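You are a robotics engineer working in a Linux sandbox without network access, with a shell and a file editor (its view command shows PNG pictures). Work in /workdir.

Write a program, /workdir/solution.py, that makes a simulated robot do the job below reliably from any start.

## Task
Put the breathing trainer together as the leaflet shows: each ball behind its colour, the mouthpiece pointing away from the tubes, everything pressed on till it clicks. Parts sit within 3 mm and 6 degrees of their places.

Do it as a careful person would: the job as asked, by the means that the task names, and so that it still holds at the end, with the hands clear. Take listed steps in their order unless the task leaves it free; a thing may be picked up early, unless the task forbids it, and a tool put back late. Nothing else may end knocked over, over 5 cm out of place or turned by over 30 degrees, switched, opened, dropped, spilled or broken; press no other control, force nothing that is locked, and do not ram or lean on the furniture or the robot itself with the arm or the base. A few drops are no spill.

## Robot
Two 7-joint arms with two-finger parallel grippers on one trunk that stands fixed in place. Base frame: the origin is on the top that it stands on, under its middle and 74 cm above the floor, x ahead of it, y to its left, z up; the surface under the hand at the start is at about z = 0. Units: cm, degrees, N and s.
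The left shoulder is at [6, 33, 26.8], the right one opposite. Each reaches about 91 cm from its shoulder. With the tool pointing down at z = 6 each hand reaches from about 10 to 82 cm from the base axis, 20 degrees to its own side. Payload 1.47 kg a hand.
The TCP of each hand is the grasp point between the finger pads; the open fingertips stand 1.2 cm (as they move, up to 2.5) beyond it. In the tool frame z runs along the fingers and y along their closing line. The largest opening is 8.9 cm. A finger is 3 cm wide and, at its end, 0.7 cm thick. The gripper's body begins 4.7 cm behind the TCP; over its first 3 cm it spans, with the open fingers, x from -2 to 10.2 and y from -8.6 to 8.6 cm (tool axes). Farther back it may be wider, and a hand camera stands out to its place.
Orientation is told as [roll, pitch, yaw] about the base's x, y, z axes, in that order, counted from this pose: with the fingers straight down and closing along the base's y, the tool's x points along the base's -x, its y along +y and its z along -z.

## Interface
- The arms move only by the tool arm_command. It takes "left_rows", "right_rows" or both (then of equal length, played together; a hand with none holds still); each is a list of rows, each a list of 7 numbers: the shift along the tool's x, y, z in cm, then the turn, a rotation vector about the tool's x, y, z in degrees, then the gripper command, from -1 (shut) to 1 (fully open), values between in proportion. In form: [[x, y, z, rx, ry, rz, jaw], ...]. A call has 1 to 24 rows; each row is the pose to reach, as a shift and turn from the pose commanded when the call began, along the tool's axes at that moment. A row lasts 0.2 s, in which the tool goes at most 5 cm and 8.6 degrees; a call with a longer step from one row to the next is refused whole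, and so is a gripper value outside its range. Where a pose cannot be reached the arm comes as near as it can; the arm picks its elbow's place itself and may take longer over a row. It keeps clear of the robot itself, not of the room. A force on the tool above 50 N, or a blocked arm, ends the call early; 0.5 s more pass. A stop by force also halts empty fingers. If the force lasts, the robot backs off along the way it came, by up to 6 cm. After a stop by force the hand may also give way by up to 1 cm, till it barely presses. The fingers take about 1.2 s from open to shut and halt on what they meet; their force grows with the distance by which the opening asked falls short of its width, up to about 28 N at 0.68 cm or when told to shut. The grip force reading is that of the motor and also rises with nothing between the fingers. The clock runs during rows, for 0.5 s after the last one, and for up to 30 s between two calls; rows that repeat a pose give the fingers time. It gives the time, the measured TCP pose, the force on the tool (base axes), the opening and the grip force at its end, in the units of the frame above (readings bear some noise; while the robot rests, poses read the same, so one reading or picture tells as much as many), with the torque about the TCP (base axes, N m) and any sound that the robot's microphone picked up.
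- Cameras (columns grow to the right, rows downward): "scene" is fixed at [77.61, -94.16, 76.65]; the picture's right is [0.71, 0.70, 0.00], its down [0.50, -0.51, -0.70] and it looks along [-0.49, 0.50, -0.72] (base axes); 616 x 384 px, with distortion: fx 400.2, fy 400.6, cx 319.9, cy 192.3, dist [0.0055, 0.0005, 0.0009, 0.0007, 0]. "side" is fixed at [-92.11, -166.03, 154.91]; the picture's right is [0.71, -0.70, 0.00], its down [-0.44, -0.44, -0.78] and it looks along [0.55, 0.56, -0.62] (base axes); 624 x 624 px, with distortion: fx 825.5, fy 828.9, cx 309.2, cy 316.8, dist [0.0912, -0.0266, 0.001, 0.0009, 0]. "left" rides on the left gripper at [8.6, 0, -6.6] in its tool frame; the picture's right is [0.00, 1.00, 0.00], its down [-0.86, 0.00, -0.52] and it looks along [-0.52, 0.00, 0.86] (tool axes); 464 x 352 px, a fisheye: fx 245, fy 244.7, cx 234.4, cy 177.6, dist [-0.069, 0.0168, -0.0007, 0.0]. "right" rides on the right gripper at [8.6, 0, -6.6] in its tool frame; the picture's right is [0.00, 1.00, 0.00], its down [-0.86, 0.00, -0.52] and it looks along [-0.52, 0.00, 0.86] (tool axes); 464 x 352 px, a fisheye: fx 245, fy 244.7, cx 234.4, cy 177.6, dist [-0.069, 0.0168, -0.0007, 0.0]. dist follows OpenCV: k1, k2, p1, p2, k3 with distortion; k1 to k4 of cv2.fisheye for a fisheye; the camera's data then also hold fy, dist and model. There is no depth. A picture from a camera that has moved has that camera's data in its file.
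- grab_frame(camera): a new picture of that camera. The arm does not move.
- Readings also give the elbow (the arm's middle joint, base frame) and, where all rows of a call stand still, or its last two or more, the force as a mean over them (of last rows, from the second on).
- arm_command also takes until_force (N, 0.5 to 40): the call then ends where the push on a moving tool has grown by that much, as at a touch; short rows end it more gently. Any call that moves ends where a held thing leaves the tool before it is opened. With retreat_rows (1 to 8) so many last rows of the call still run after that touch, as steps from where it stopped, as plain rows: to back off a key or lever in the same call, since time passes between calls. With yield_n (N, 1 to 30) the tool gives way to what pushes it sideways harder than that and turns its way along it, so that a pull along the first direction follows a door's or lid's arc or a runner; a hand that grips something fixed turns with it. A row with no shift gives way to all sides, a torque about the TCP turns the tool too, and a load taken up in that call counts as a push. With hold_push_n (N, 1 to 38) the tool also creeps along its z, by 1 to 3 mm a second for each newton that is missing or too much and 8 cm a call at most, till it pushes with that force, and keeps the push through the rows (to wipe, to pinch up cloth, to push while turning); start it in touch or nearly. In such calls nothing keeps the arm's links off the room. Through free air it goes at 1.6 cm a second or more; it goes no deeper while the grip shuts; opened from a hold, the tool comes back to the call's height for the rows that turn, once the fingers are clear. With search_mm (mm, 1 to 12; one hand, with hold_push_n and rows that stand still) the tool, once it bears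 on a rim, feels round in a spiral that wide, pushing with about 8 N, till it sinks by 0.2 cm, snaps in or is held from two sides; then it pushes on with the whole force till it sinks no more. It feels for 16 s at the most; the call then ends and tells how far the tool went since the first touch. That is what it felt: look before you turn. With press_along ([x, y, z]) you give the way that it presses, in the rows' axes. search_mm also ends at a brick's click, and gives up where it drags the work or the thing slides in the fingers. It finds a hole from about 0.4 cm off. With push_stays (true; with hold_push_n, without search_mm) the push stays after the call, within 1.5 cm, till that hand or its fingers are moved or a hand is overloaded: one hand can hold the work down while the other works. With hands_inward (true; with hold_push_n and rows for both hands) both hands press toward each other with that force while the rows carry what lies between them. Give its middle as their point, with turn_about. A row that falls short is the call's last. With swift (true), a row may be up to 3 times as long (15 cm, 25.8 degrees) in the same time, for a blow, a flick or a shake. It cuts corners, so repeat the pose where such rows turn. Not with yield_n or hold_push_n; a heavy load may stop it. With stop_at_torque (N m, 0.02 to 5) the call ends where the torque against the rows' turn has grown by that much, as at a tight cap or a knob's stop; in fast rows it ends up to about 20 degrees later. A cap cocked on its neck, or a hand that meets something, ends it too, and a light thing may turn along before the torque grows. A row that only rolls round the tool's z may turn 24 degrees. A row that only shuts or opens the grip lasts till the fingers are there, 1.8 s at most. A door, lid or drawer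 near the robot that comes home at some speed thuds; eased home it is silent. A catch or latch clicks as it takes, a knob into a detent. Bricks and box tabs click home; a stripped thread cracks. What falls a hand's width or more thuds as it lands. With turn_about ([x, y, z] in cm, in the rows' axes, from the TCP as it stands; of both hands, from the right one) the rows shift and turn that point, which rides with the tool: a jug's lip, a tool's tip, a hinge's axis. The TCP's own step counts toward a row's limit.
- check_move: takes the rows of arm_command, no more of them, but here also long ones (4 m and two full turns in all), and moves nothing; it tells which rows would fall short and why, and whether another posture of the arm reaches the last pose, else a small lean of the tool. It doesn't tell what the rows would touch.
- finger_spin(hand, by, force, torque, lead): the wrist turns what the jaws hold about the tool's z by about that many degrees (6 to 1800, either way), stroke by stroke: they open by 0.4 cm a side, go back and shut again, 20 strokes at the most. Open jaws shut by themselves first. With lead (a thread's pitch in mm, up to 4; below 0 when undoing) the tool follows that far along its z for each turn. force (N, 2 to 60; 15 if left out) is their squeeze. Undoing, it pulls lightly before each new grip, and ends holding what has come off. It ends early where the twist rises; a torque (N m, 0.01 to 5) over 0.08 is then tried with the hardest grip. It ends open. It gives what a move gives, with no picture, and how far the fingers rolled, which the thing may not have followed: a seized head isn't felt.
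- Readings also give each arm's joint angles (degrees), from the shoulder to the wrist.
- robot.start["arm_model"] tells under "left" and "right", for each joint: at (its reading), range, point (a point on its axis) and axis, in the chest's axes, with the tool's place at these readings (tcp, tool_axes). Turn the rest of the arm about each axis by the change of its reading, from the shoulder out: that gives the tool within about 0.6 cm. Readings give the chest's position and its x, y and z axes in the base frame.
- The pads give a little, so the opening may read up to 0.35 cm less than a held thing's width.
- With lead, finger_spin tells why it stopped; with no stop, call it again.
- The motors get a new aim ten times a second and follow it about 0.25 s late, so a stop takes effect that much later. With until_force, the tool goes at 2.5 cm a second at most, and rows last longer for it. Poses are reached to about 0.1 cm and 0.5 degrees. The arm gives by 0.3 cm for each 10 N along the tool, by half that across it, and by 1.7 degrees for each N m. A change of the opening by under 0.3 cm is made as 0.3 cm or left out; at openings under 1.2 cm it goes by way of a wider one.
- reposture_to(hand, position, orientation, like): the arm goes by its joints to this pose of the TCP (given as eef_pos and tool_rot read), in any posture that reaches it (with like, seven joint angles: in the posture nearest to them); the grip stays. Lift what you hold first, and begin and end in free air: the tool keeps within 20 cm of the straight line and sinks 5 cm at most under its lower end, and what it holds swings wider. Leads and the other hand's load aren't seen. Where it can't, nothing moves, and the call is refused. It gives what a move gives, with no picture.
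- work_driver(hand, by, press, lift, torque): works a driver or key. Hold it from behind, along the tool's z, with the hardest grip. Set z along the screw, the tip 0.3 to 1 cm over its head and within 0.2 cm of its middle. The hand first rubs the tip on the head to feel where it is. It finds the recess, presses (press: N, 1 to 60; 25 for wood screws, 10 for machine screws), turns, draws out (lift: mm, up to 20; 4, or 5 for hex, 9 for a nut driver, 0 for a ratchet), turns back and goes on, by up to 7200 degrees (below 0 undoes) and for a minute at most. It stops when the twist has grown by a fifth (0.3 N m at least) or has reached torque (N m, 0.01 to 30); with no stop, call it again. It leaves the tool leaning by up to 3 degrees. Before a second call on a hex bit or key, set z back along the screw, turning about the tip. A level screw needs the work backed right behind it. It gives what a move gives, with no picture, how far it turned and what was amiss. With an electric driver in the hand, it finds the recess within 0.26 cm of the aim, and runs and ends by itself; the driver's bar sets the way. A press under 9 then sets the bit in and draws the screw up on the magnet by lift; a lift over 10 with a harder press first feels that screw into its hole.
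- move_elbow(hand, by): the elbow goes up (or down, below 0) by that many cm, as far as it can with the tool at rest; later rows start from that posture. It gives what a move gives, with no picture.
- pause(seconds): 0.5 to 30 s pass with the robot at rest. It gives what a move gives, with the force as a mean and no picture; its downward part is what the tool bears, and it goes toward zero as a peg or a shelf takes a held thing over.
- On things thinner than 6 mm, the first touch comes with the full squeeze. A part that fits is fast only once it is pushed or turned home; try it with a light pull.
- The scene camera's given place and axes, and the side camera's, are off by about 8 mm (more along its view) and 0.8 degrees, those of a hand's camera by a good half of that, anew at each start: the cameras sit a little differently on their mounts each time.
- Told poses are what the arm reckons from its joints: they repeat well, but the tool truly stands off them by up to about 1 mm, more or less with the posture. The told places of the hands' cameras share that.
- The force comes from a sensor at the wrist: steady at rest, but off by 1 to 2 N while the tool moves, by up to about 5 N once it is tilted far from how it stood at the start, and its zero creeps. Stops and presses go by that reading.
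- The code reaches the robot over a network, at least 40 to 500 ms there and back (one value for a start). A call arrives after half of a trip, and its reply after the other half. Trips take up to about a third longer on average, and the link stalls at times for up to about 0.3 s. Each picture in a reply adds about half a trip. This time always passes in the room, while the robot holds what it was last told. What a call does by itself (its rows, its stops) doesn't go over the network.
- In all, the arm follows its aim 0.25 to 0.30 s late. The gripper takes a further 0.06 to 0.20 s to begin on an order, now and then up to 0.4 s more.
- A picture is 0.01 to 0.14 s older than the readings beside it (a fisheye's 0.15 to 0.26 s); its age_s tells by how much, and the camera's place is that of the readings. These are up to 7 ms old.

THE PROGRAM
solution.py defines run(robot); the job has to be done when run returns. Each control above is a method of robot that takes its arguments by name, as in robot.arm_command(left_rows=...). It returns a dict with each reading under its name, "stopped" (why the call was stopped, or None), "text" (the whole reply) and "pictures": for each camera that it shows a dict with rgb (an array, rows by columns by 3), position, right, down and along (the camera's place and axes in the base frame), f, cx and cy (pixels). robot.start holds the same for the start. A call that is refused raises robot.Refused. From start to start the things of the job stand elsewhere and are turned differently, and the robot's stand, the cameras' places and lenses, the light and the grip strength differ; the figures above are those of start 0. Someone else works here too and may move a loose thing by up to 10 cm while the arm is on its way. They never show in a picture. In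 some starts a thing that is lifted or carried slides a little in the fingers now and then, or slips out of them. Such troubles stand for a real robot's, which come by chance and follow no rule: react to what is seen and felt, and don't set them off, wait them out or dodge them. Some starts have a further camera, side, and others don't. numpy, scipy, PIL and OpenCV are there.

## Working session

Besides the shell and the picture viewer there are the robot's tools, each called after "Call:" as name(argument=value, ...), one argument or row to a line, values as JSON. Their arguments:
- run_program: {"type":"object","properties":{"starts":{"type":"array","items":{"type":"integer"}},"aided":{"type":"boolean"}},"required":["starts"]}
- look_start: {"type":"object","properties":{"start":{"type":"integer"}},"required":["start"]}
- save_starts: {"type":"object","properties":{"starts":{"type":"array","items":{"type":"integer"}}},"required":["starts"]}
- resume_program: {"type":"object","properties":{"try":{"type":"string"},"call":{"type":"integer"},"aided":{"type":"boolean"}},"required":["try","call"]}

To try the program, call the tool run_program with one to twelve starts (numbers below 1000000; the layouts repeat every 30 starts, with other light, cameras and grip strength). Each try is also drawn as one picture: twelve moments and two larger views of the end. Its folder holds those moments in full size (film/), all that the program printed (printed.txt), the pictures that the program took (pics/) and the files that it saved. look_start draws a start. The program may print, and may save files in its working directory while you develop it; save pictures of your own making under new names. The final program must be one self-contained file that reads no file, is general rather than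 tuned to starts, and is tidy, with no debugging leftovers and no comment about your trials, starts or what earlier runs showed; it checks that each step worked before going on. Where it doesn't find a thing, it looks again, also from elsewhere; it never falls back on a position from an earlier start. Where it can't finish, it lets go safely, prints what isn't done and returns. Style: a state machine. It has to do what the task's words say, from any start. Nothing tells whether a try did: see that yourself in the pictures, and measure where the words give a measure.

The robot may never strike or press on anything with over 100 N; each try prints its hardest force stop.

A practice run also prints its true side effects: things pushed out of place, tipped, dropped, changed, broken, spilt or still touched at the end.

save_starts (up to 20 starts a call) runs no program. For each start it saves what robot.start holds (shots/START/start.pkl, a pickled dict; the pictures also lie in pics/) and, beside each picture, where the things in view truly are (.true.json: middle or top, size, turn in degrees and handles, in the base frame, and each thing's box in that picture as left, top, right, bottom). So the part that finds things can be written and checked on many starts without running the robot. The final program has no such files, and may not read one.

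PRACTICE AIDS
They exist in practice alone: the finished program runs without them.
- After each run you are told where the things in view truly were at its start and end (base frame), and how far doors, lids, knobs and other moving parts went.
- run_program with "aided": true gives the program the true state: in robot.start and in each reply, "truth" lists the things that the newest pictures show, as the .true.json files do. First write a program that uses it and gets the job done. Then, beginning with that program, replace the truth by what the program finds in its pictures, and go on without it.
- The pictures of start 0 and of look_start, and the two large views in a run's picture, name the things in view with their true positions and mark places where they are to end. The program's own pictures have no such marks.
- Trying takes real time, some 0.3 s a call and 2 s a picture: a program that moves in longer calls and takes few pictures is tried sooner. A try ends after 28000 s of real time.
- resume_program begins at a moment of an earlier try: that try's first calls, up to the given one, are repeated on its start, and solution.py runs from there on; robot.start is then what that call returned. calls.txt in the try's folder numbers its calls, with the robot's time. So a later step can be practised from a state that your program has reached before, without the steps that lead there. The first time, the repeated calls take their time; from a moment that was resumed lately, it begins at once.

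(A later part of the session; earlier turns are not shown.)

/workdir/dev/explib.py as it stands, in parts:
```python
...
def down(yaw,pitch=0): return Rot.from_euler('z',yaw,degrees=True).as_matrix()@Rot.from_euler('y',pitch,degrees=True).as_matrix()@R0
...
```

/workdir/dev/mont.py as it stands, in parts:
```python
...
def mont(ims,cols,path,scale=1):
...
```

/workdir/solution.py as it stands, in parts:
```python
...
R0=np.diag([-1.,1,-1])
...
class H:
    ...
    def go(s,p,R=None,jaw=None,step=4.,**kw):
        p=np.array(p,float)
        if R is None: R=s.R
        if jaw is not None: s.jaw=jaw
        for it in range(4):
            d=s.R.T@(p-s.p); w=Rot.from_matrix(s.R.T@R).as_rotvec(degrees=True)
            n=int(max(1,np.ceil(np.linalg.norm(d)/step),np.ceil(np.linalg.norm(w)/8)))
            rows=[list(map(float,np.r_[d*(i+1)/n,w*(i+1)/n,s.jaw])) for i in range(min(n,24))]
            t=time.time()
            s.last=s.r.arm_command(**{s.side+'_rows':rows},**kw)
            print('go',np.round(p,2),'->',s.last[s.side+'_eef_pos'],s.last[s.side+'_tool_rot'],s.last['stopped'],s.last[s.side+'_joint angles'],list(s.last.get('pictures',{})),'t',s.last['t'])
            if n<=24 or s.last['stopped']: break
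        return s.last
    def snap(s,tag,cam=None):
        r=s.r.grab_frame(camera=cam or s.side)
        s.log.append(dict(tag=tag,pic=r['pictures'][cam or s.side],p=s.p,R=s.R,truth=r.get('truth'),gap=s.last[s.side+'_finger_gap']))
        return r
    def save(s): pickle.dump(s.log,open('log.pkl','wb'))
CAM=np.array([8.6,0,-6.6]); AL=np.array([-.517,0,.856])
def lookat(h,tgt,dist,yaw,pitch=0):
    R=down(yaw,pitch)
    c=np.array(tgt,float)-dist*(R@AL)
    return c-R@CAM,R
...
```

View /workdir/pics/m.png

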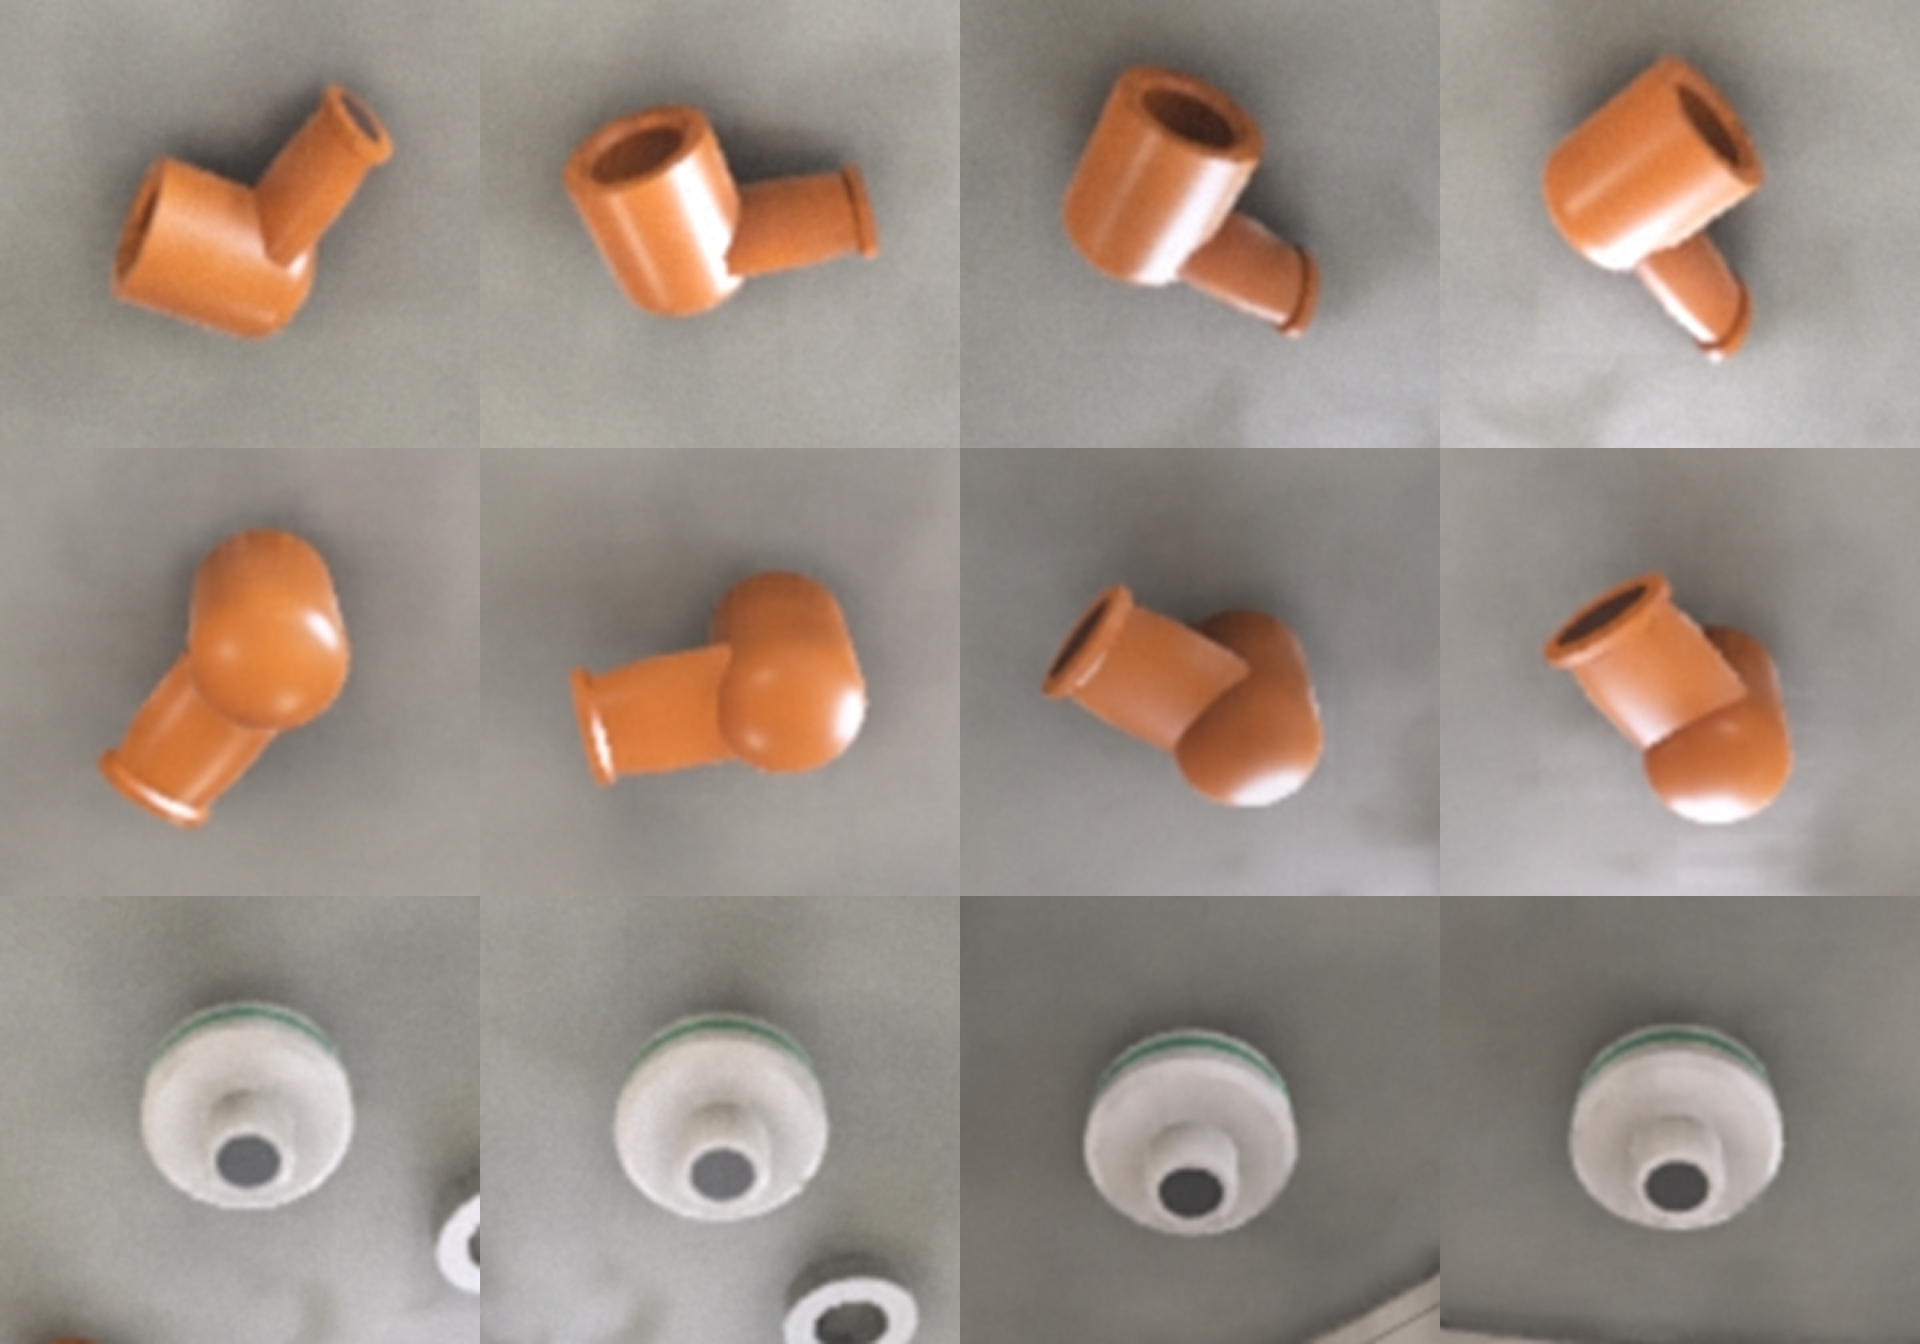

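View /workdir/pics/m2.png

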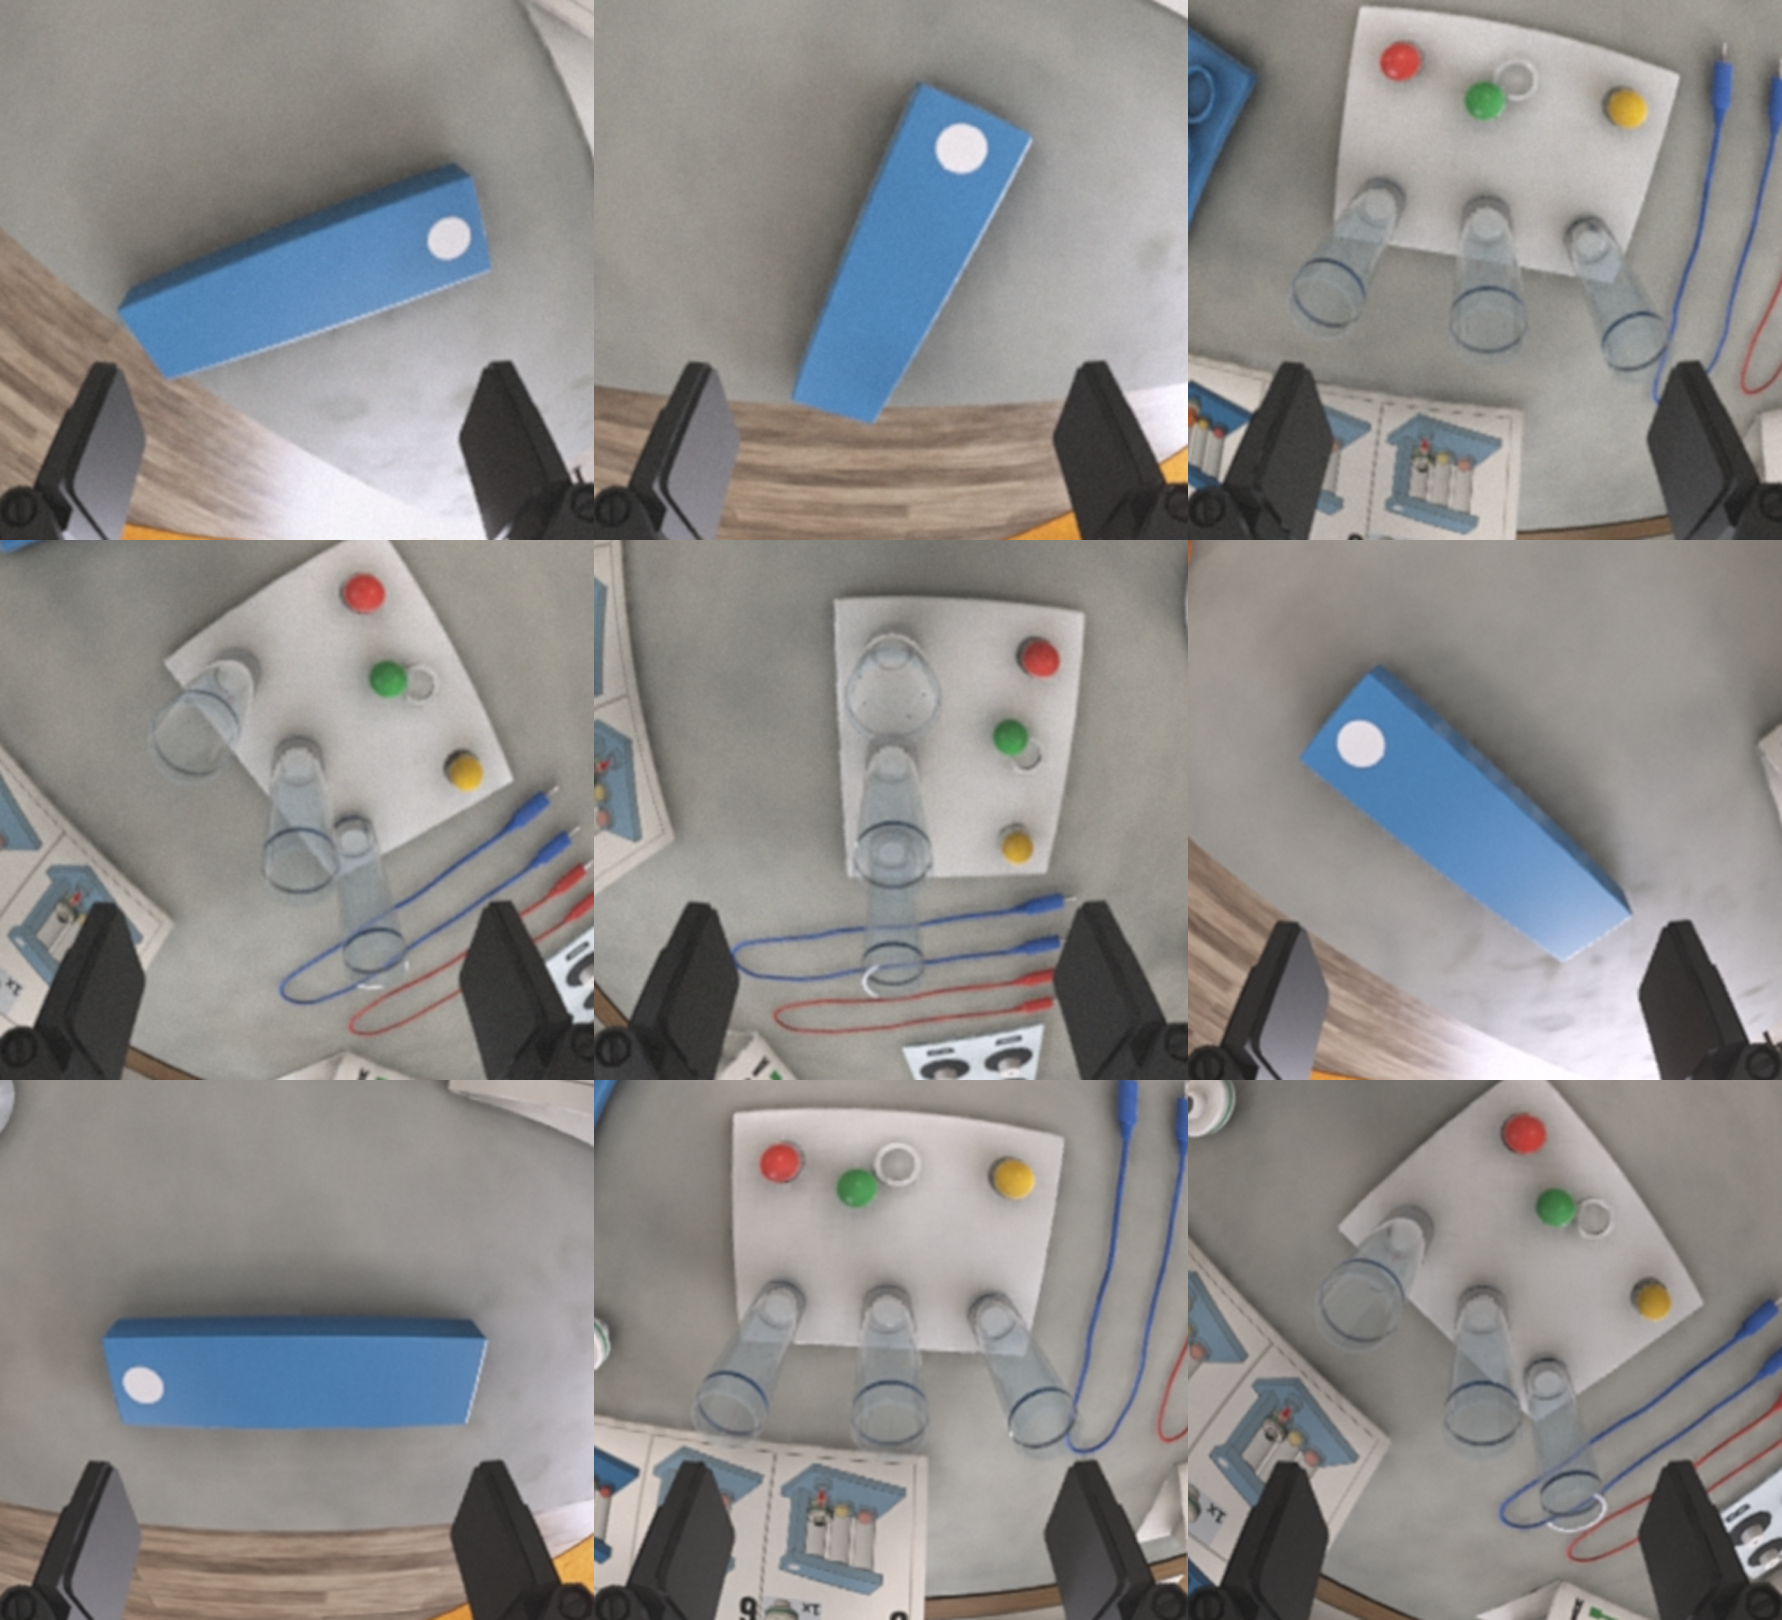

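```bash
cd /workdir
python3 - <<'E'
import pickle,numpy as np
from scipy.spatial.transform import Rotation as Rot
np.set_printoptions(precision=2,suppress=True,linewidth=150)
for s in (0,2,5):
  st=pickle.load(open(f'shots/{s}/start.pkl','rb'))
  for side in ('right','left'):
    m=st['arm_model'][side]
    P=np.array(m['point']);A=np.array(m['axis']);A/=np.linalg.norm(A,axis=1)[:,None];t=np.array(m['tcp']);T=np.array(m['tool_axes'])
    q=-np.array(m['at'])
    for i in range(7):
        R=Rot.from_rotvec(A[i]*q[i],degrees=True).as_matrix()
        P[i+1:]=(P[i+1:]-P[i])@R.T+P[i]; A[i+1:]=A[i+1:]@R.T; t=R@(t-P[i])+P[i]; T=T@R.T
    if s==0 or side=='right': print(s,side);print(np.c_[P,A]);print(t,T.ravel())
E
```

```text
0 right
[[  6.   -33.     0.     0.     0.     1.  ]
 [  6.   -33.     0.    -0.     1.     0.  ]
 [  6.   -33.    29.31  -0.     0.     1.  ]
 [ 11.25 -33.    29.3   -0.     1.     0.  ]
 [  3.49 -33.    63.55  -0.    -0.     1.  ]
 [  3.49 -33.    63.55  -0.     1.     0.  ]
 [ -4.11 -33.    73.25  -0.    -0.     1.  ]]
[ -4.11 -33.    88.23] [-1. -0. -0.  0. -1. -0. -0. -0.  1.]
0 left
[[ 6.   33.    0.    0.    0.   -1.  ]
 [ 6.   33.    0.    0.    1.    0.  ]
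 [ 6.   33.   29.3   0.    0.   -1.  ]
 [11.25 33.   29.31 -0.    1.   -0.  ]
 [ 3.5  33.   63.55  0.   -0.   -1.  ]
 [ 3.5  33.   63.55 -0.    1.   -0.  ]
 [-4.11 33.01 73.25  0.   -0.   -1.  ]]
[-4.11 33.01 88.23] [-1. -0. -0.  0. -1.  0. -0.  0.  1.]
2 right
[[  6.   -33.     0.     0.     0.     1.  ]
 [  6.   -33.     0.    -0.     1.     0.  ]
 [  6.   -33.    29.3   -0.     0.     1.  ]
 [ 11.25 -33.    29.31  -0.     1.    -0.  ]
 [  3.51 -33.    63.56   0.     0.     1.  ]
 [  3.51 -33.    63.56  -0.     1.    -0.  ]
 [ -4.09 -33.    73.26   0.    -0.     1.  ]]
[ -4.09 -33.    88.24] [-1. -0.  0.  0. -1. -0.  0. -0.  1.]
5 right
[[  6.   -33.     0.     0.     0.     1.  ]
 [  6.   -33.     0.    -0.     1.     0.  ]
 [  6.   -33.    29.3    0.    -0.     1.  ]
 [ 11.25 -33.01  29.3    0.     1.     0.  ]
 [  3.5  -33.01  63.55  -0.    -0.     1.  ]
 [  3.5  -33.01  63.55   0.     1.     0.  ]
 [ -4.11 -33.01  73.25  -0.     0.     1.  ]]
[ -4.11 -33.01  88.23] [-1.  0. -0. -0. -1.  0. -0.  0.  1.]
```

```bash
cd /workdir; cat > dev/kin0.py <<'E'
import numpy as np, cv2
from scipy.spatial.transform import Rotation as Rot
def rz(a):
    a=np.radians(a); c,s=np.cos(a),np.sin(a); R=np.zeros(np.shape(a)+(3,3)); R[...,0,0]=c;R[...,0,1]=-s;R[...,1,0]=s;R[...,1,1]=c;R[...,2,2]=1; return R
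def ry(a):
    a=np.radians(a); c,s=np.cos(a),np.sin(a); R=np.zeros(np.shape(a)+(3,3)); R[...,0,0]=c;R[...,0,2]=s;R[...,2,0]=-s;R[...,2,2]=c;R[...,1,1]=1; return R
E_=np.array([5.25,0,29.3]);F_=np.array([-7.75,0,34.25]);G_=np.array([-7.6,0,24.68])
def frames(q,side='right'):
    sg=1 if side=='right' else -1
    q=np.array(q,float)*[sg,1,sg,1,sg,1,sg]
    S=np.array([6,-33*sg,26.8])
    R1=rz(q[0]);R2=R1@ry(q[1]);R3=R2@rz(q[2]);R4=R3@ry(q[3]);R5=R4@rz(q[4]);R6=R5@ry(q[5]);R7=R6@rz(q[6]+180)
    El=S+R3@E_;W=El+R4@F_;T=W+R6@G_
    return [(np.eye(3),S),(R1,S),(R2,S),(R3,El),(R4,El),(R5,W),(R6,W),(R7,T)]
def proj(pic,X):
    X=np.atleast_2d(X)-pic['position']; c=np.c_[X@pic['right'],X@pic['down'],X@pic['along']]
    if pic['model']=='fisheye':
        r=np.hypot(c[:,0],c[:,1])+1e-9;th=np.arctan2(r,c[:,2]);k=pic['dist'];t2=th*th
        d=th*(1+t2*(k[0]+t2*(k[1]+t2*(k[2]+t2*k[3]))))/r
        return np.c_[pic['f']*c[:,0]*d+pic['cx'],pic['fy']*c[:,1]*d+pic['cy']],c[:,2]
    x,y=c[:,0]/c[:,2],c[:,1]/c[:,2];k=pic['dist'];r2=x*x+y*y;d=1+r2*(k[0]+r2*k[1])
    return np.c_[pic['f']*x*d+pic['cx'],pic['fy']*y*d+pic['cy']],c[:,2]
CAPS=[(0,(0,0,-26),(0,0,0),4.8),(1,(0,0,0),(0,7.5,0),4.7),(2,(0,7.5,0),(0,7,8),4.5),(2,(0,7,8),(0,0,16),4.5),(2,(0,0,16),(0,0,21),4.5),
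(3,(-5.25,0,-8),(0,0,0),4.5),(3,(0,0,0),(0,-7,0),4.3),(4,(0,-7,0),(-4,-6,7),4.0),(4,(-4,-6,7),(-7.75,0,14),4.0),(5,(0,0,-20),(0,0,-12),3.8),(5,(0,0,-12),(0,5,-5),3.2),(5,(0,5,-5),(0,5,0),3.2),
(6,(0,4,0),(0,-2,0),3.8),(6,(-7.6,0,-2),(-7.6,0,9),4.0),(7,(0,0,-15),(0,0,-7),4.2)]
if __name__=='__main__':
    import pickle
    from mont import mont
    ims=[]
    for s,c in ((0,'side'),(4,'scene'),(10,'scene'),(27,'scene'),(24,'scene'),(21,'side')):
        st=pickle.load(open(f'shots/{s}/start.pkl','rb')); pic=st['pictures'][c]
        im=cv2.resize(pic['rgb'],None,fx=1.5,fy=1.5)
        F=frames(st['right_joint angles']); print(F[-1][1],st['right_eef_pos'],np.diag(F[-1][0]))
        for l,a,b,r in CAPS:
            for t in np.linspace(0,1,3):
                X=F[l][1]+F[l][0]@(np.array(a)*(1-t)+np.array(b)*t); u,z=proj(pic,X)
                if z[0]>10: cv2.circle(im,tuple((u[0]*1.5).astype(int)),int(1.5*pic['f']*r/z[0]),(255,0,0) if l%2 else (0,0,255),1)
        ims.append(im[:576] if c=='scene' else im[60:636])
    mont(ims,2,'pics/m.png')
E
python3 dev/kin0.py
```

```text
[  6.77527827 -73.0719715   28.94163855] [6.82, -73.04, 28.9] [-0.99999794  0.99999645 -0.9999985 ]
[  6.80700384 -73.01350295  26.86643967] [6.8, -73.03, 26.94] [-0.99999942  0.99999824 -0.99999819]
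[  6.84352233 -73.03321037  28.76213927] [6.83, -73.05, 28.76] [-0.99999971  0.99999959 -0.99999987]
[  6.83064775 -73.04342777  33.95699684] [6.8, -73.05, 33.97] [-0.99999984  0.99999976 -0.99999966]
[ 37.72733138 -51.71243596  32.82315497] [37.73, -51.78, 32.86] [-0.99999957  0.99999778 -0.99999736]
[ 34.2483925  -50.22623034  36.12181688] [34.22, -50.29, 36.16] [-0.99999792  0.99999781 -0.99999862]
```

View /workdir/pics/m.png

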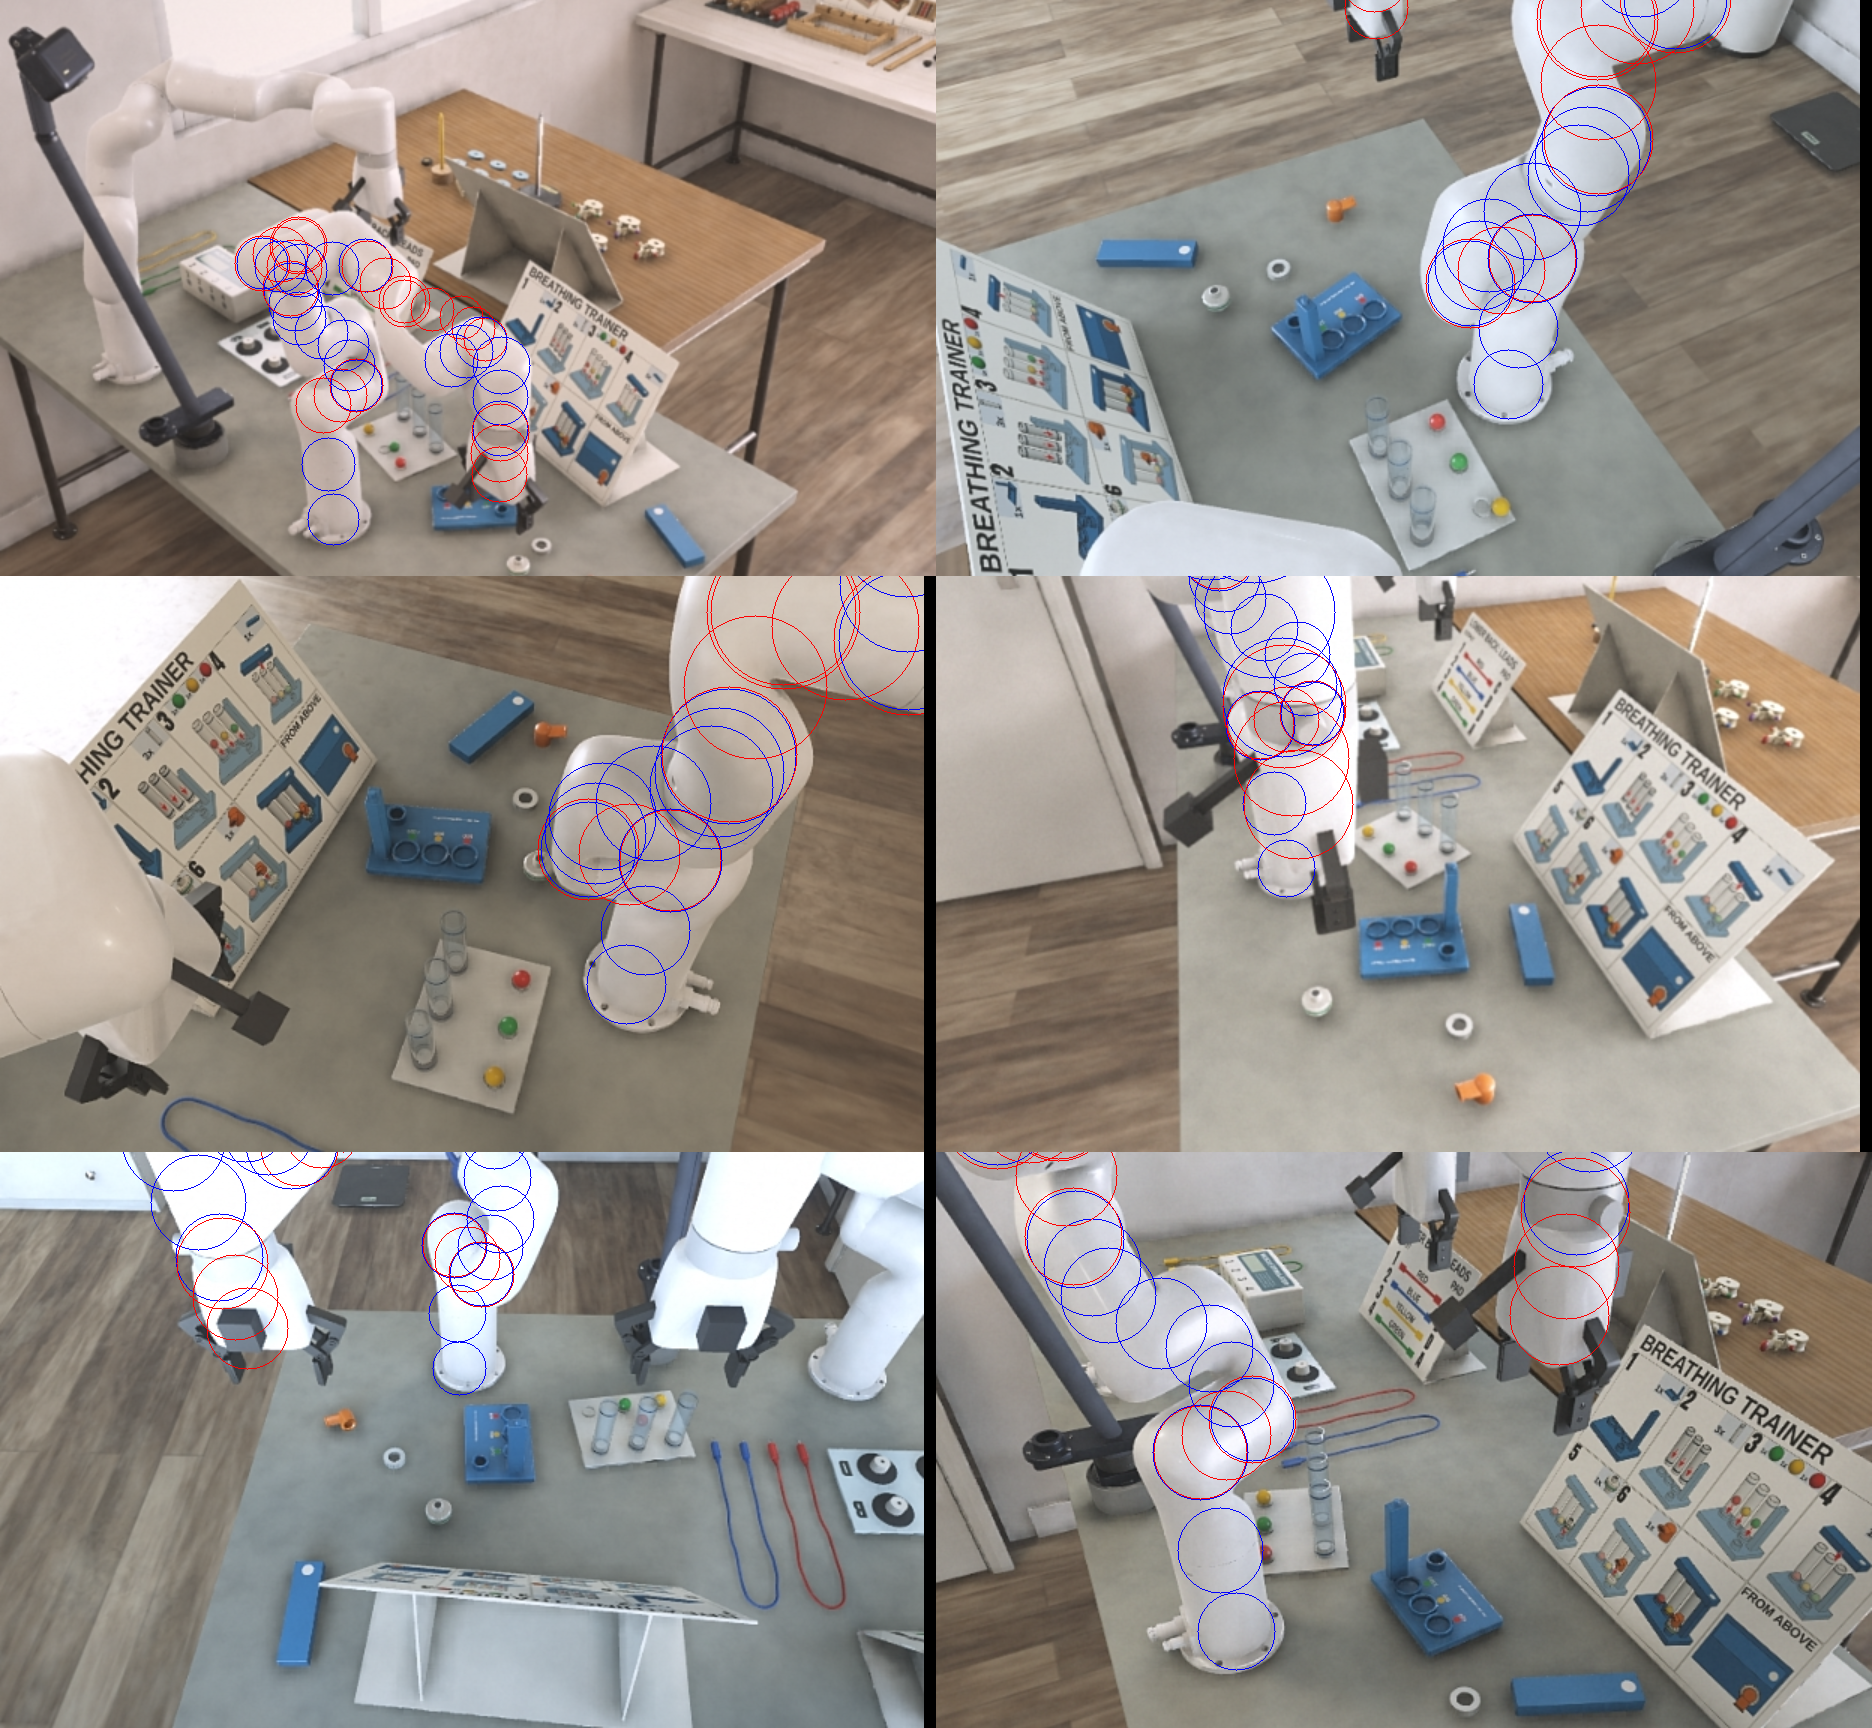

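```bash
cd /workdir; cat > dev/ik0.py <<'E'
LO=np.array([-175,-116,-175,-3,-175,-95,-175.]);HI=np.array([175,118,175,181,175,178,175.])
def wrap(a): return (a+180)%360-180
def ik(p,R,q7=np.arange(-172,173,4.)):
    S=np.array([6,-33,26.8])
    R6=R@rz(-q7-180); V=p-R6@G_-S; d2=(V*V).sum(-1)
    e,f=np.linalg.norm(E_),np.linalg.norm(F_)
    c=(d2-e*e-f*f)/(2*e*f); ok=abs(c)<1
    q4=np.degrees(np.arccos(np.clip(c,-1,1))+np.arctan2(E_[0],E_[2])-np.arctan2(F_[0],F_[2]))
    v4=ry(-q4)@E_+F_; v6=np.einsum('nji,nj->ni',R6,V)
    rho=np.hypot(v6[:,0],v6[:,2]); ok&=abs(v4[:,2])<rho
    out=[]
    for s in (1,-1):
        q6=np.degrees(np.arctan2(-v6[:,0],v6[:,2])+s*np.arccos(np.clip(v4[:,2]/rho,-1,1)))
        v5=np.einsum('nij,nj->ni',ry(q6),v6)
        q5=np.degrees(np.arctan2(v4[:,1],v4[:,0])-np.arctan2(v5[:,1],v5[:,0]))
        R3=R6@ry(-q6)@rz(-q5)@ry(-q4)
        for t in (1,-1):
            q2=t*np.degrees(np.arccos(np.clip(R3[:,2,2],-1,1)))
            q1=np.degrees(np.arctan2(t*R3[:,1,2],t*R3[:,0,2])); q3=np.degrees(np.arctan2(t*R3[:,2,1],-t*R3[:,2,0]))
            q=np.c_[q1,q2,q3,q4,wrap(q5),wrap(q6),q7]
            out.append(q[ok&((q>LO)&(q<HI)).all(1)])
    return np.vstack(out)
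E
sed -n '1,/^def proj/p' dev/kin0.py | grep -v '^def proj' > dev/k.py; cat dev/ik0.py dev/explib.py >> dev/k.py
python3 - <<'E'
import sys; sys.path.insert(0,'dev')
from k import *
np.set_printoptions(precision=0,suppress=True,linewidth=150)
Q=ik(np.array([24.95,-49.98,31.97]),down(0)); print(len(Q)); print(Q[np.argsort(abs(Q[:,6]-131.6))[:4]])
print(frames(Q[5])[-1])
for r,t in ((11,0),(11,25),(14,0),(14,20),(18,0)):
  Q=ik(np.array([6+r,-33,2.]),down(180,-t)); 
  Q=Q[abs(Q[:,2])<100]
  print(r,t,len(Q)); print(Q[::max(1,len(Q)//10)])
E
```

```text
199
[[ 127.   45. -173.  139.    5.   86.  132.]
 [ -53.  -45.    7.  139.    5.   86.  132.]
 [ -60.  -46.   12.  139.    8.   87.  128.]
 [ 120.   46. -168.  139.    8.   87.  128.]]
(array([[-1., -0.,  0.],
       [-0.,  1.,  0.],
       [-0.,  0., -1.]]), array([ 25., -50.,  32.]))
11 0 42
[[  12.  -10.   -9.  171.  175.  -19. -172.]
 [  35.  -12.  -25.  172.  165.  -20. -156.]
 [  52.  -15.  -37.  173.  155.  -21. -140.]
 [  65.  -19.  -44.  175.  144.  -23. -124.]
 [  76.  -26.  -51.  178.  133.  -28. -108.]
 [  87.  -37.  -59.  181.  120.  -37.  -92.]
 [ -79.  -28.   53.  178. -130.  -29.  104.]
 [ -68.  -21.   46.  176. -141.  -24.  120.]
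 [ -55.  -16.   39.  173. -152.  -21.  136.]
 [ -39.  -12.   29.  172. -162.  -20.  152.]
 [ -18.  -10.   14.  171. -172.  -19.  168.]]
11 25 93
[[ -13.   18.   15.  151.  174.  -37. -172.]
 [ -53.   31.   63.  154.  146.  -43. -136.]
 [ -70.   70.   83.  160.  116.  -71. -100.]
 [  64.   48.  -77.  157. -130.  -54.  116.]
 [  40.   23.  -46.  152. -158.  -39.  152.]
 [ 109.  -79.  -97.  161.  113.  -78.  -96.]
 [ 120.   84.  -90.  172.   70.   99.  -52.]
 [ -60.  -98.   93.  171.   74.  113.  -56.]
 [ -36.  -29.   49.  177.   29.   53.  -20.]
 [  30.  -26.  -41.  178.  -24.   51.   16.]
 [  60.  -84.  -90.  172.  -70.   99.   52.]]
14 0 50
[[ -78.   80.   93.  178.   93.  -80.  -80.]
 [  50.   -7.  -43.  166.  166.  -20. -160.]
 [  70.  -12.  -57.  167.  152.  -21. -140.]
 [  81.  -19.  -62.  170.  137.  -25. -120.]
 [  90.  -31.  -68.  174.  121.  -34. -100.]
 [ 102.  -80.  -87.  178.   93.  -80.  -80.]
 [ -92.  -35.   69.  175. -117.  -37.   96.]
 [ -83.  -21.   63.  171. -134.  -26.  116.]
 [ -72.  -13.   58.  168. -149.  -22.  136.]
 [ -55.   -8.   47.  166. -163.  -20.  156.]]
14 20 91
[[ -14.   16.   16.  149.  174.  -36. -172.]
 [ -55.   30.   65.  152.  145.  -42. -136.]
 [ -70.   70.   85.  159.  114.  -72. -100.]
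 [  65.   46.  -79.  155. -128.  -53.  116.]
 [  41.   22.  -48.  150. -158.  -38.  152.]
 [ 110.  -70.  -95.  159.  114.  -72. -100.]
 [ 118.  100.  -88.  169.   77.  112.  -56.]
 [ -62.  -83.   89.  170.   72.   95.  -52.]
 [ -30.  -25.   40.  176.   24.   47.  -16.]
 [  37.  -27.  -48.  176.  -29.   48.   20.]
 [  62. -100.  -92.  169.  -77.  112.   56.]]
18 0 84
[[ -49.    3.   52.  157.  174.  -21. -172.]
 [ -79.   12.   91.  160.  149.  -23. -140.]
 [ -80.   28.   99.  165.  123.  -33. -108.]
 [  77.   64.  -94.  170.  -99.  -65.   88.]
 [  81.   20.  -97.  163. -133.  -28.  120.]
 [  76.    8.  -84.  159. -159.  -22.  152.]
 [ 103.   -9.  -93.  159.  156.  -22. -148.]
 [  99.  -22.  -82.  164.  130.  -29. -116.]
 [-103.  -64.   86.  170.  -99.  -65.   88.]
 [ -99.  -20.   83.  163. -133.  -28.  120.]
 [-104.   -8.   96.  159. -159.  -22.  152.]]
```

```bash
cd /workdir; cat dev/k.py > solution.py; cat >> solution.py <<'E'
def to_rpy(R): return Rot.from_matrix(R@R0).as_euler('xyz',degrees=True)
def run(robot):
    h=H(robot); f=open('out.txt','w')
    def P(*a): print(*a,file=f)
    a=-100
    for r,t,dy,flip in ((25,0,180,0),(14,0,40,1),(11,20,40,1),(10,35,30,1),(10,35,90,1),(10,35,0,0),(11,20,0,0),(13,20,70,0),(14,0,90,1),(14,0,180,1)):
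        p=np.array([6+r*np.cos(np.radians(a)),-33+r*np.sin(np.radians(a)),2.5])
        R=rz(a)@ry(t)@rz(180+dy)@R0
        up=p-10*R[:,2]
        Q=ik(up,R); Q=Q[(Q[:,5]<0)==bool(flip)]
        if not len(Q): P('none',r,t,dy,flip); continue
        c=abs(Q[:,2])+abs(wrap(Q[:,0]-a))*.3+5*np.maximum(abs(Q[:,[4,6]])-155,0).sum(1)
        q=Q[np.argmin(c)]
        P('==',r,t,dy,flip,'want',np.round(q))
        try:
            t0=time.time()
            h.last=robot.reposture_to(hand='right',position=list(map(float,up)),orientation=list(map(float,to_rpy(R))),like=list(map(float,q)))
        except robot.Refused as e: P('refused',e); continue
        P('got',h.last['right_joint angles'],h.p-up,h.last['t'],h.last['stopped'],h.last['text'].split('t: ')[0],time.time()-t0)
        rows=[[0,0,2.*i,0,0,0,0] for i in range(1,6)]
        c=robot.check_move(right_rows=rows); P('check',{k:v for k,v in c.items() if k not in('truth',)})
        h.go(p,R,jaw=0,step=2); P('down',h.last['right_joint angles'],h.p-p,h.last['stopped'],h.last['text'].split('t: ')[0])
        h.snap('s','side')
        h.go(up,R,step=2); P('up',h.last['right_joint angles'],h.p-up,h.last['stopped'])
    h.save(); f.close()
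E
sed -i "s/^            print('go'/            if 0: print('go'/" solution.py
```

```text
(no output)
```

Call:
run_program(
  starts=[0],
)

```text
start 0: the program ran to its end; ended at 48 s after 30 calls; force stops 0; side effects: none; picture: runs/006_start0/film.png
truly, at the start (base frame, cm): trainer base middle [25.7, -48.5, 6.9], turned -41.0 degrees; red ball middle [23.8, -30.8, 1.7], turned 169.0 degrees; yellow ball middle [26.1, -19.0, 1.7], turned 169.0 degrees; green ball middle [26.1, -26.5, 1.7], turned -137.0 degrees; clear tube middle [34.0, -20.6, 6.4], turned 169.0 degrees; clear tube middle [32.8, -26.4, 6.4], turned 169.0 degrees; clear tube middle [31.6, -32.3, 6.4], turned 169.0 degrees; trainer cover middle [45.5, -78.9, 0.9], turned 68.0 degrees; air filter middle [19.5, -65.4, 1.9], turned -168.0 degrees; mouthpiece middle [24.2, -75.7, 1.2], turned -62.0 degrees; red lead middle [38.4, -1.3, 0.2]; blue lead middle [38.4, -10.3, 0.2]; lead chart middle [59.1, 16.0, 8.9], turned -90.0 degrees; filter holder middle [27.0, -64.0, 0.5], turned -90.0 degrees; red plug middle [23.7, -3.6, 0.6], turned -90.0 degrees; red plug middle [23.7, 1.0, 0.6], turned -90.0 degrees
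truly, at the end (base frame, cm): trainer base middle [25.7, -48.5, 6.9], turned -41.0 degrees; red ball middle [23.8, -30.8, 1.7], turned 169.0 degrees; yellow ball middle [26.1, -19.0, 1.7], turned 169.0 degrees; green ball middle [26.1, -26.5, 1.7], turned -137.0 degrees; clear tube middle [34.0, -20.6, 6.4], turned 169.0 degrees; clear tube middle [32.8, -26.4, 6.4], turned 169.0 degrees; clear tube middle [31.6, -32.3, 6.4], turned 169.0 degrees; trainer cover middle [45.5, -78.9, 0.9], turned 68.0 degrees; air filter middle [19.5, -65.4, 1.9], turned -168.0 degrees; mouthpiece middle [24.2, -75.7, 1.2], turned -62.0 degrees; filter holder middle [27.0, -64.0, 0.5], turned -90.0 degrees; red lead middle [38.4, -1.3, 0.2]; blue lead middle [38.4, -10.3, 0.2]; lead chart middle [59.1, 16.0, 8.9], turned -90.0 degrees; peg drainer middle [28.9, -25.7, 1.0], turned -101.0 degrees; red plug middle [23.7, -3.6, 0.6], turned -90.0 degrees
```

```bash
cd /workdir; cut -c1-700 runs/006_start0/out.txt
```

```text
== 25 0 180 0 want [ -66.  -45.  -37.  166.  -31.   57. -156.]
got [-65.6, -45.6, -37.6, 166.2, -31.5, 56.9, -155.5] [ 0.00120444  0.00019383 -0.01      ] 5.8 None  1.3458223342895508
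check {'stopped': None, 'text': 'every row is in reach', 'every row is in reach': '', 'pictures': {}}
down [-58.9, -18.9, -51.9, 171.2, -36.6, 25.5, -155.3] [ 0.06120444 -0.00980617  0.02      ] None 
up [-65.6, -46.4, -38.0, 166.4, -31.8, 57.2, -155.5] [-0.03879556  0.07019383  0.06      ] None
== 14 0 40 1 want [-152.  -36.   34.  163. -155.  -51.  100.]
refused it found no way there; nothing moved
== 11 20 40 1 want [ 152.  -86.   71.  157. -129.  -94.   52.]
refused it found no way there; nothing moved
== 10 35 30 1 want [ -41.   38.  -72.  138. -154.  -69.  112.]
got [-40.1, 39.2, -73.5, 138.4, -152.8, -69.5, 109.8] [-0.00751319  0.03670274 -0.05152044] 17.6 None  1.4853546619415283
check {'stopped': None, 'text': 'every row is in reach', 'every row is in reach': '', 'pictures': {}}
down [-45.9, 43.9, -63.5, 149.3, -142.8, -54.5, 101.8] [-0.23351822 -0.19192247  0.44      ] None 
up [-40.9, 40.3, -72.5, 138.3, -152.0, -69.7, 108.9] [ 0.14248681  0.11670274 -0.39152044] None
== 10 35 90 1 want [-159.   38.   72.  138.  154.  -69.  128.]
refused it found no way there; nothing moved
== 10 35 0 0 want [-100.  -19.    0.  158.    0.   76.    0.]
got [-96.4, -19.1, -3.6, 158.3, -1.0, 75.7, 0.9] [0.00248681 0.01670274 0.02847956] 27.6 None  1.2140612602233887
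check {'stopped': None, 'text': 'every row is in reach', 'every row is in reach': '', 'pictures': {}}
down [-95.4, -13.0, -5.0, 171.8, -1.4, 56.0, 1.1] [-0.01351822 -0.25192247  0.32      ] None 
up [-97.2, -18.9, -3.1, 159.0, -0.8, 74.9, 1.0] [-0.01751319  0.22670274 -0.35152044] None
== 11 20 0 0 want [-100.  -44.    0.  170.    0.   74.    0.]
got [-97.4, -44.3, -2.9, 170.2, -1.7, 74.0, 1.8] [ 0.0140417   0.06112617 -0.03692621] 34.2 None  0.40575194358825684
check {'stopped': None, 'text': 'every row is in reach', 'every row is in reach': '', 'pictures': {}}
down [-69.3, -40.1, -47.8, 180.9, -36.4, 57.4, 23.4] [-0.05987005 -0.12711472  0.23      ] None 
up [-65.5, -52.3, -37.0, 169.1, -23.9, 79.4, 23.6] [ 0.0840417   0.09112617 -0.21692621] None
== 13 20 70 0 want [-104.  -38.    4.  167.    2.   71.  -72.]
got [-100.6, -38.1, 0.6, 166.9, 0.3, 70.9, -70.4] [ 0.00133806  0.02074168 -0.02692621] 42.1 None  0.8149585723876953
check {'stopped': None, 'text': 'every row is in reach', 'every row is in reach': '', 'pictures': {}}
down [-99.5, -26.7, -0.9, 178.8, -0.7, 47.3, -69.5] [-0.14257369 -0.44749921  0.42      ] None 
up [-99.6, -36.9, -0.3, 167.0, -0.2, 70.8, -70.0] [ 0.09133806  0.35074168 -0.39692621] None
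== 14 0 90 1 want [-46. -37. -35. 163. 154. -52. 132.]
refused it found no way there; nothing moved
== 14 0 180 1 want [-48. -36. -34. 163. 155. -51.  40.]
refused it found no way there; nothing moved
```

```bash
cd /workdir; cat >> dev/k.py <<'E'
def to_rpy(R): return Rot.from_matrix(R@R0).as_euler('xyz',degrees=True)
def natural(p,R):
    Q=ik(np.array(p,float),R,np.arange(-170,171,2.))
    Q=Q[Q[:,5]>5]
    if not len(Q): return None
    c=abs(Q[:,2])+.5*abs(Q[:,4])+3*np.maximum(abs(Q[:,6])-150,0)
    return Q[np.argmin(c)]
def rep(h,p,R):
    q=natural(p,R)
    if q is None: print('no ik',p); return False
    try: h.last=h.r.reposture_to(hand='right',position=list(map(float,p)),orientation=list(map(float,to_rpy(R))),like=list(map(float,q)))
    except h.r.Refused as e: print('refused',np.round(p),q.round()); return False
    return True
E
sed -i "s/^            print('go'/            if 0: print('go'/" dev/k.py
cat dev/k.py > solution.py; cat >> solution.py <<'E'
def run(robot):
    h=H(robot); f=open('out.txt','w')
    def P(*a): print(*a,file=f)
    T={}
    for t in robot.start['truth']: T.setdefault(t['name'],[]).append(t)
    # gripper photos from the left camera
    L=H(robot,'left')
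    L.go([36,-12,30],down(-90,-45))
    lp=L.p+L.R@CAM; al=L.R@AL
    P(lp,al)
    c=lp+26*al
    for yaw in (0,90,-90):
        rep(h,c-[0,0,8],down(yaw))
        for jaw in ((1,0,-.5,-1) if yaw==90 else (1,)):
            h.last=robot.arm_command(right_rows=[[0,0,0,0,0,0,jaw]]*3); h.jaw=jaw
            L.snap('grip'); L.log[-1].update(rp=h.p,rR=h.R,gap=h.last['right_finger_gap']); h.snap('finger')
            P(jaw,h.last['right_finger_gap'],h.last['right_finger_force'],h.last['t'])
    h.log+=L.log
    L.go([36,15,35],down(0))
    b=T['trainer base'][0]['centre']
    for tag,z,dist,pitch,yaws in (('base',2,27,0,(-120,-80,20,60,100,140,180)),('basetop',2,24,-28,(150,-150,90))):
        for y in yaws:
            p,R=lookat(h,[b[0],b[1],z],dist,y,pitch)
            p[2]=max(p[2],17)
            if rep(h,p,R): h.snap(tag)
    # precision test
    rep(h,[28,-55,22],down(120))
    for d in ([0,0,8],[0,0,-8],[.3,0,0],[.1,0,0],[.05,0,0],[-.1,0,0],[0,.1,0],[0,-.2,0],[0,0,.1],[0,0,-.1]):
        p0=h.p;R=h.R
        h.last=robot.arm_command(right_rows=[[*(np.array(d)*k/4),0,0,0,1] for k in (1,2,3,4)]); a=R.T@(h.p-p0)
        h.last=robot.pause(seconds=1); P(d,a.round(2),(R.T@(h.p-p0)).round(2),h.last['right_tool_rot'],h.last['right_ft_force'])
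    P(h.last['text'])
    for tag,name,z,dist,pitch in (('mouth','mouthpiece',1.6,13.5,0),('mouthlow','mouthpiece',1.6,14,35),('filter','air filter',2,14,0),('filterlow','air filter',2,14,35)):
        m=T[name][0]['centre']
        for y in ((-150,-100,60,110,160) if tag!='filterlow' and tag!='filter' else (60,)):
            p,R=lookat(h,[m[0],m[1],z],dist,y,-pitch)
            if pitch: p[2]=max(p[2],7)
            if rep(h,p+[0,0,14],R):
                h.go(p,R); h.snap(tag); h.go(p+[0,0,14],R)
    h.save(); f.close()
E
```

```text
(no output)
```

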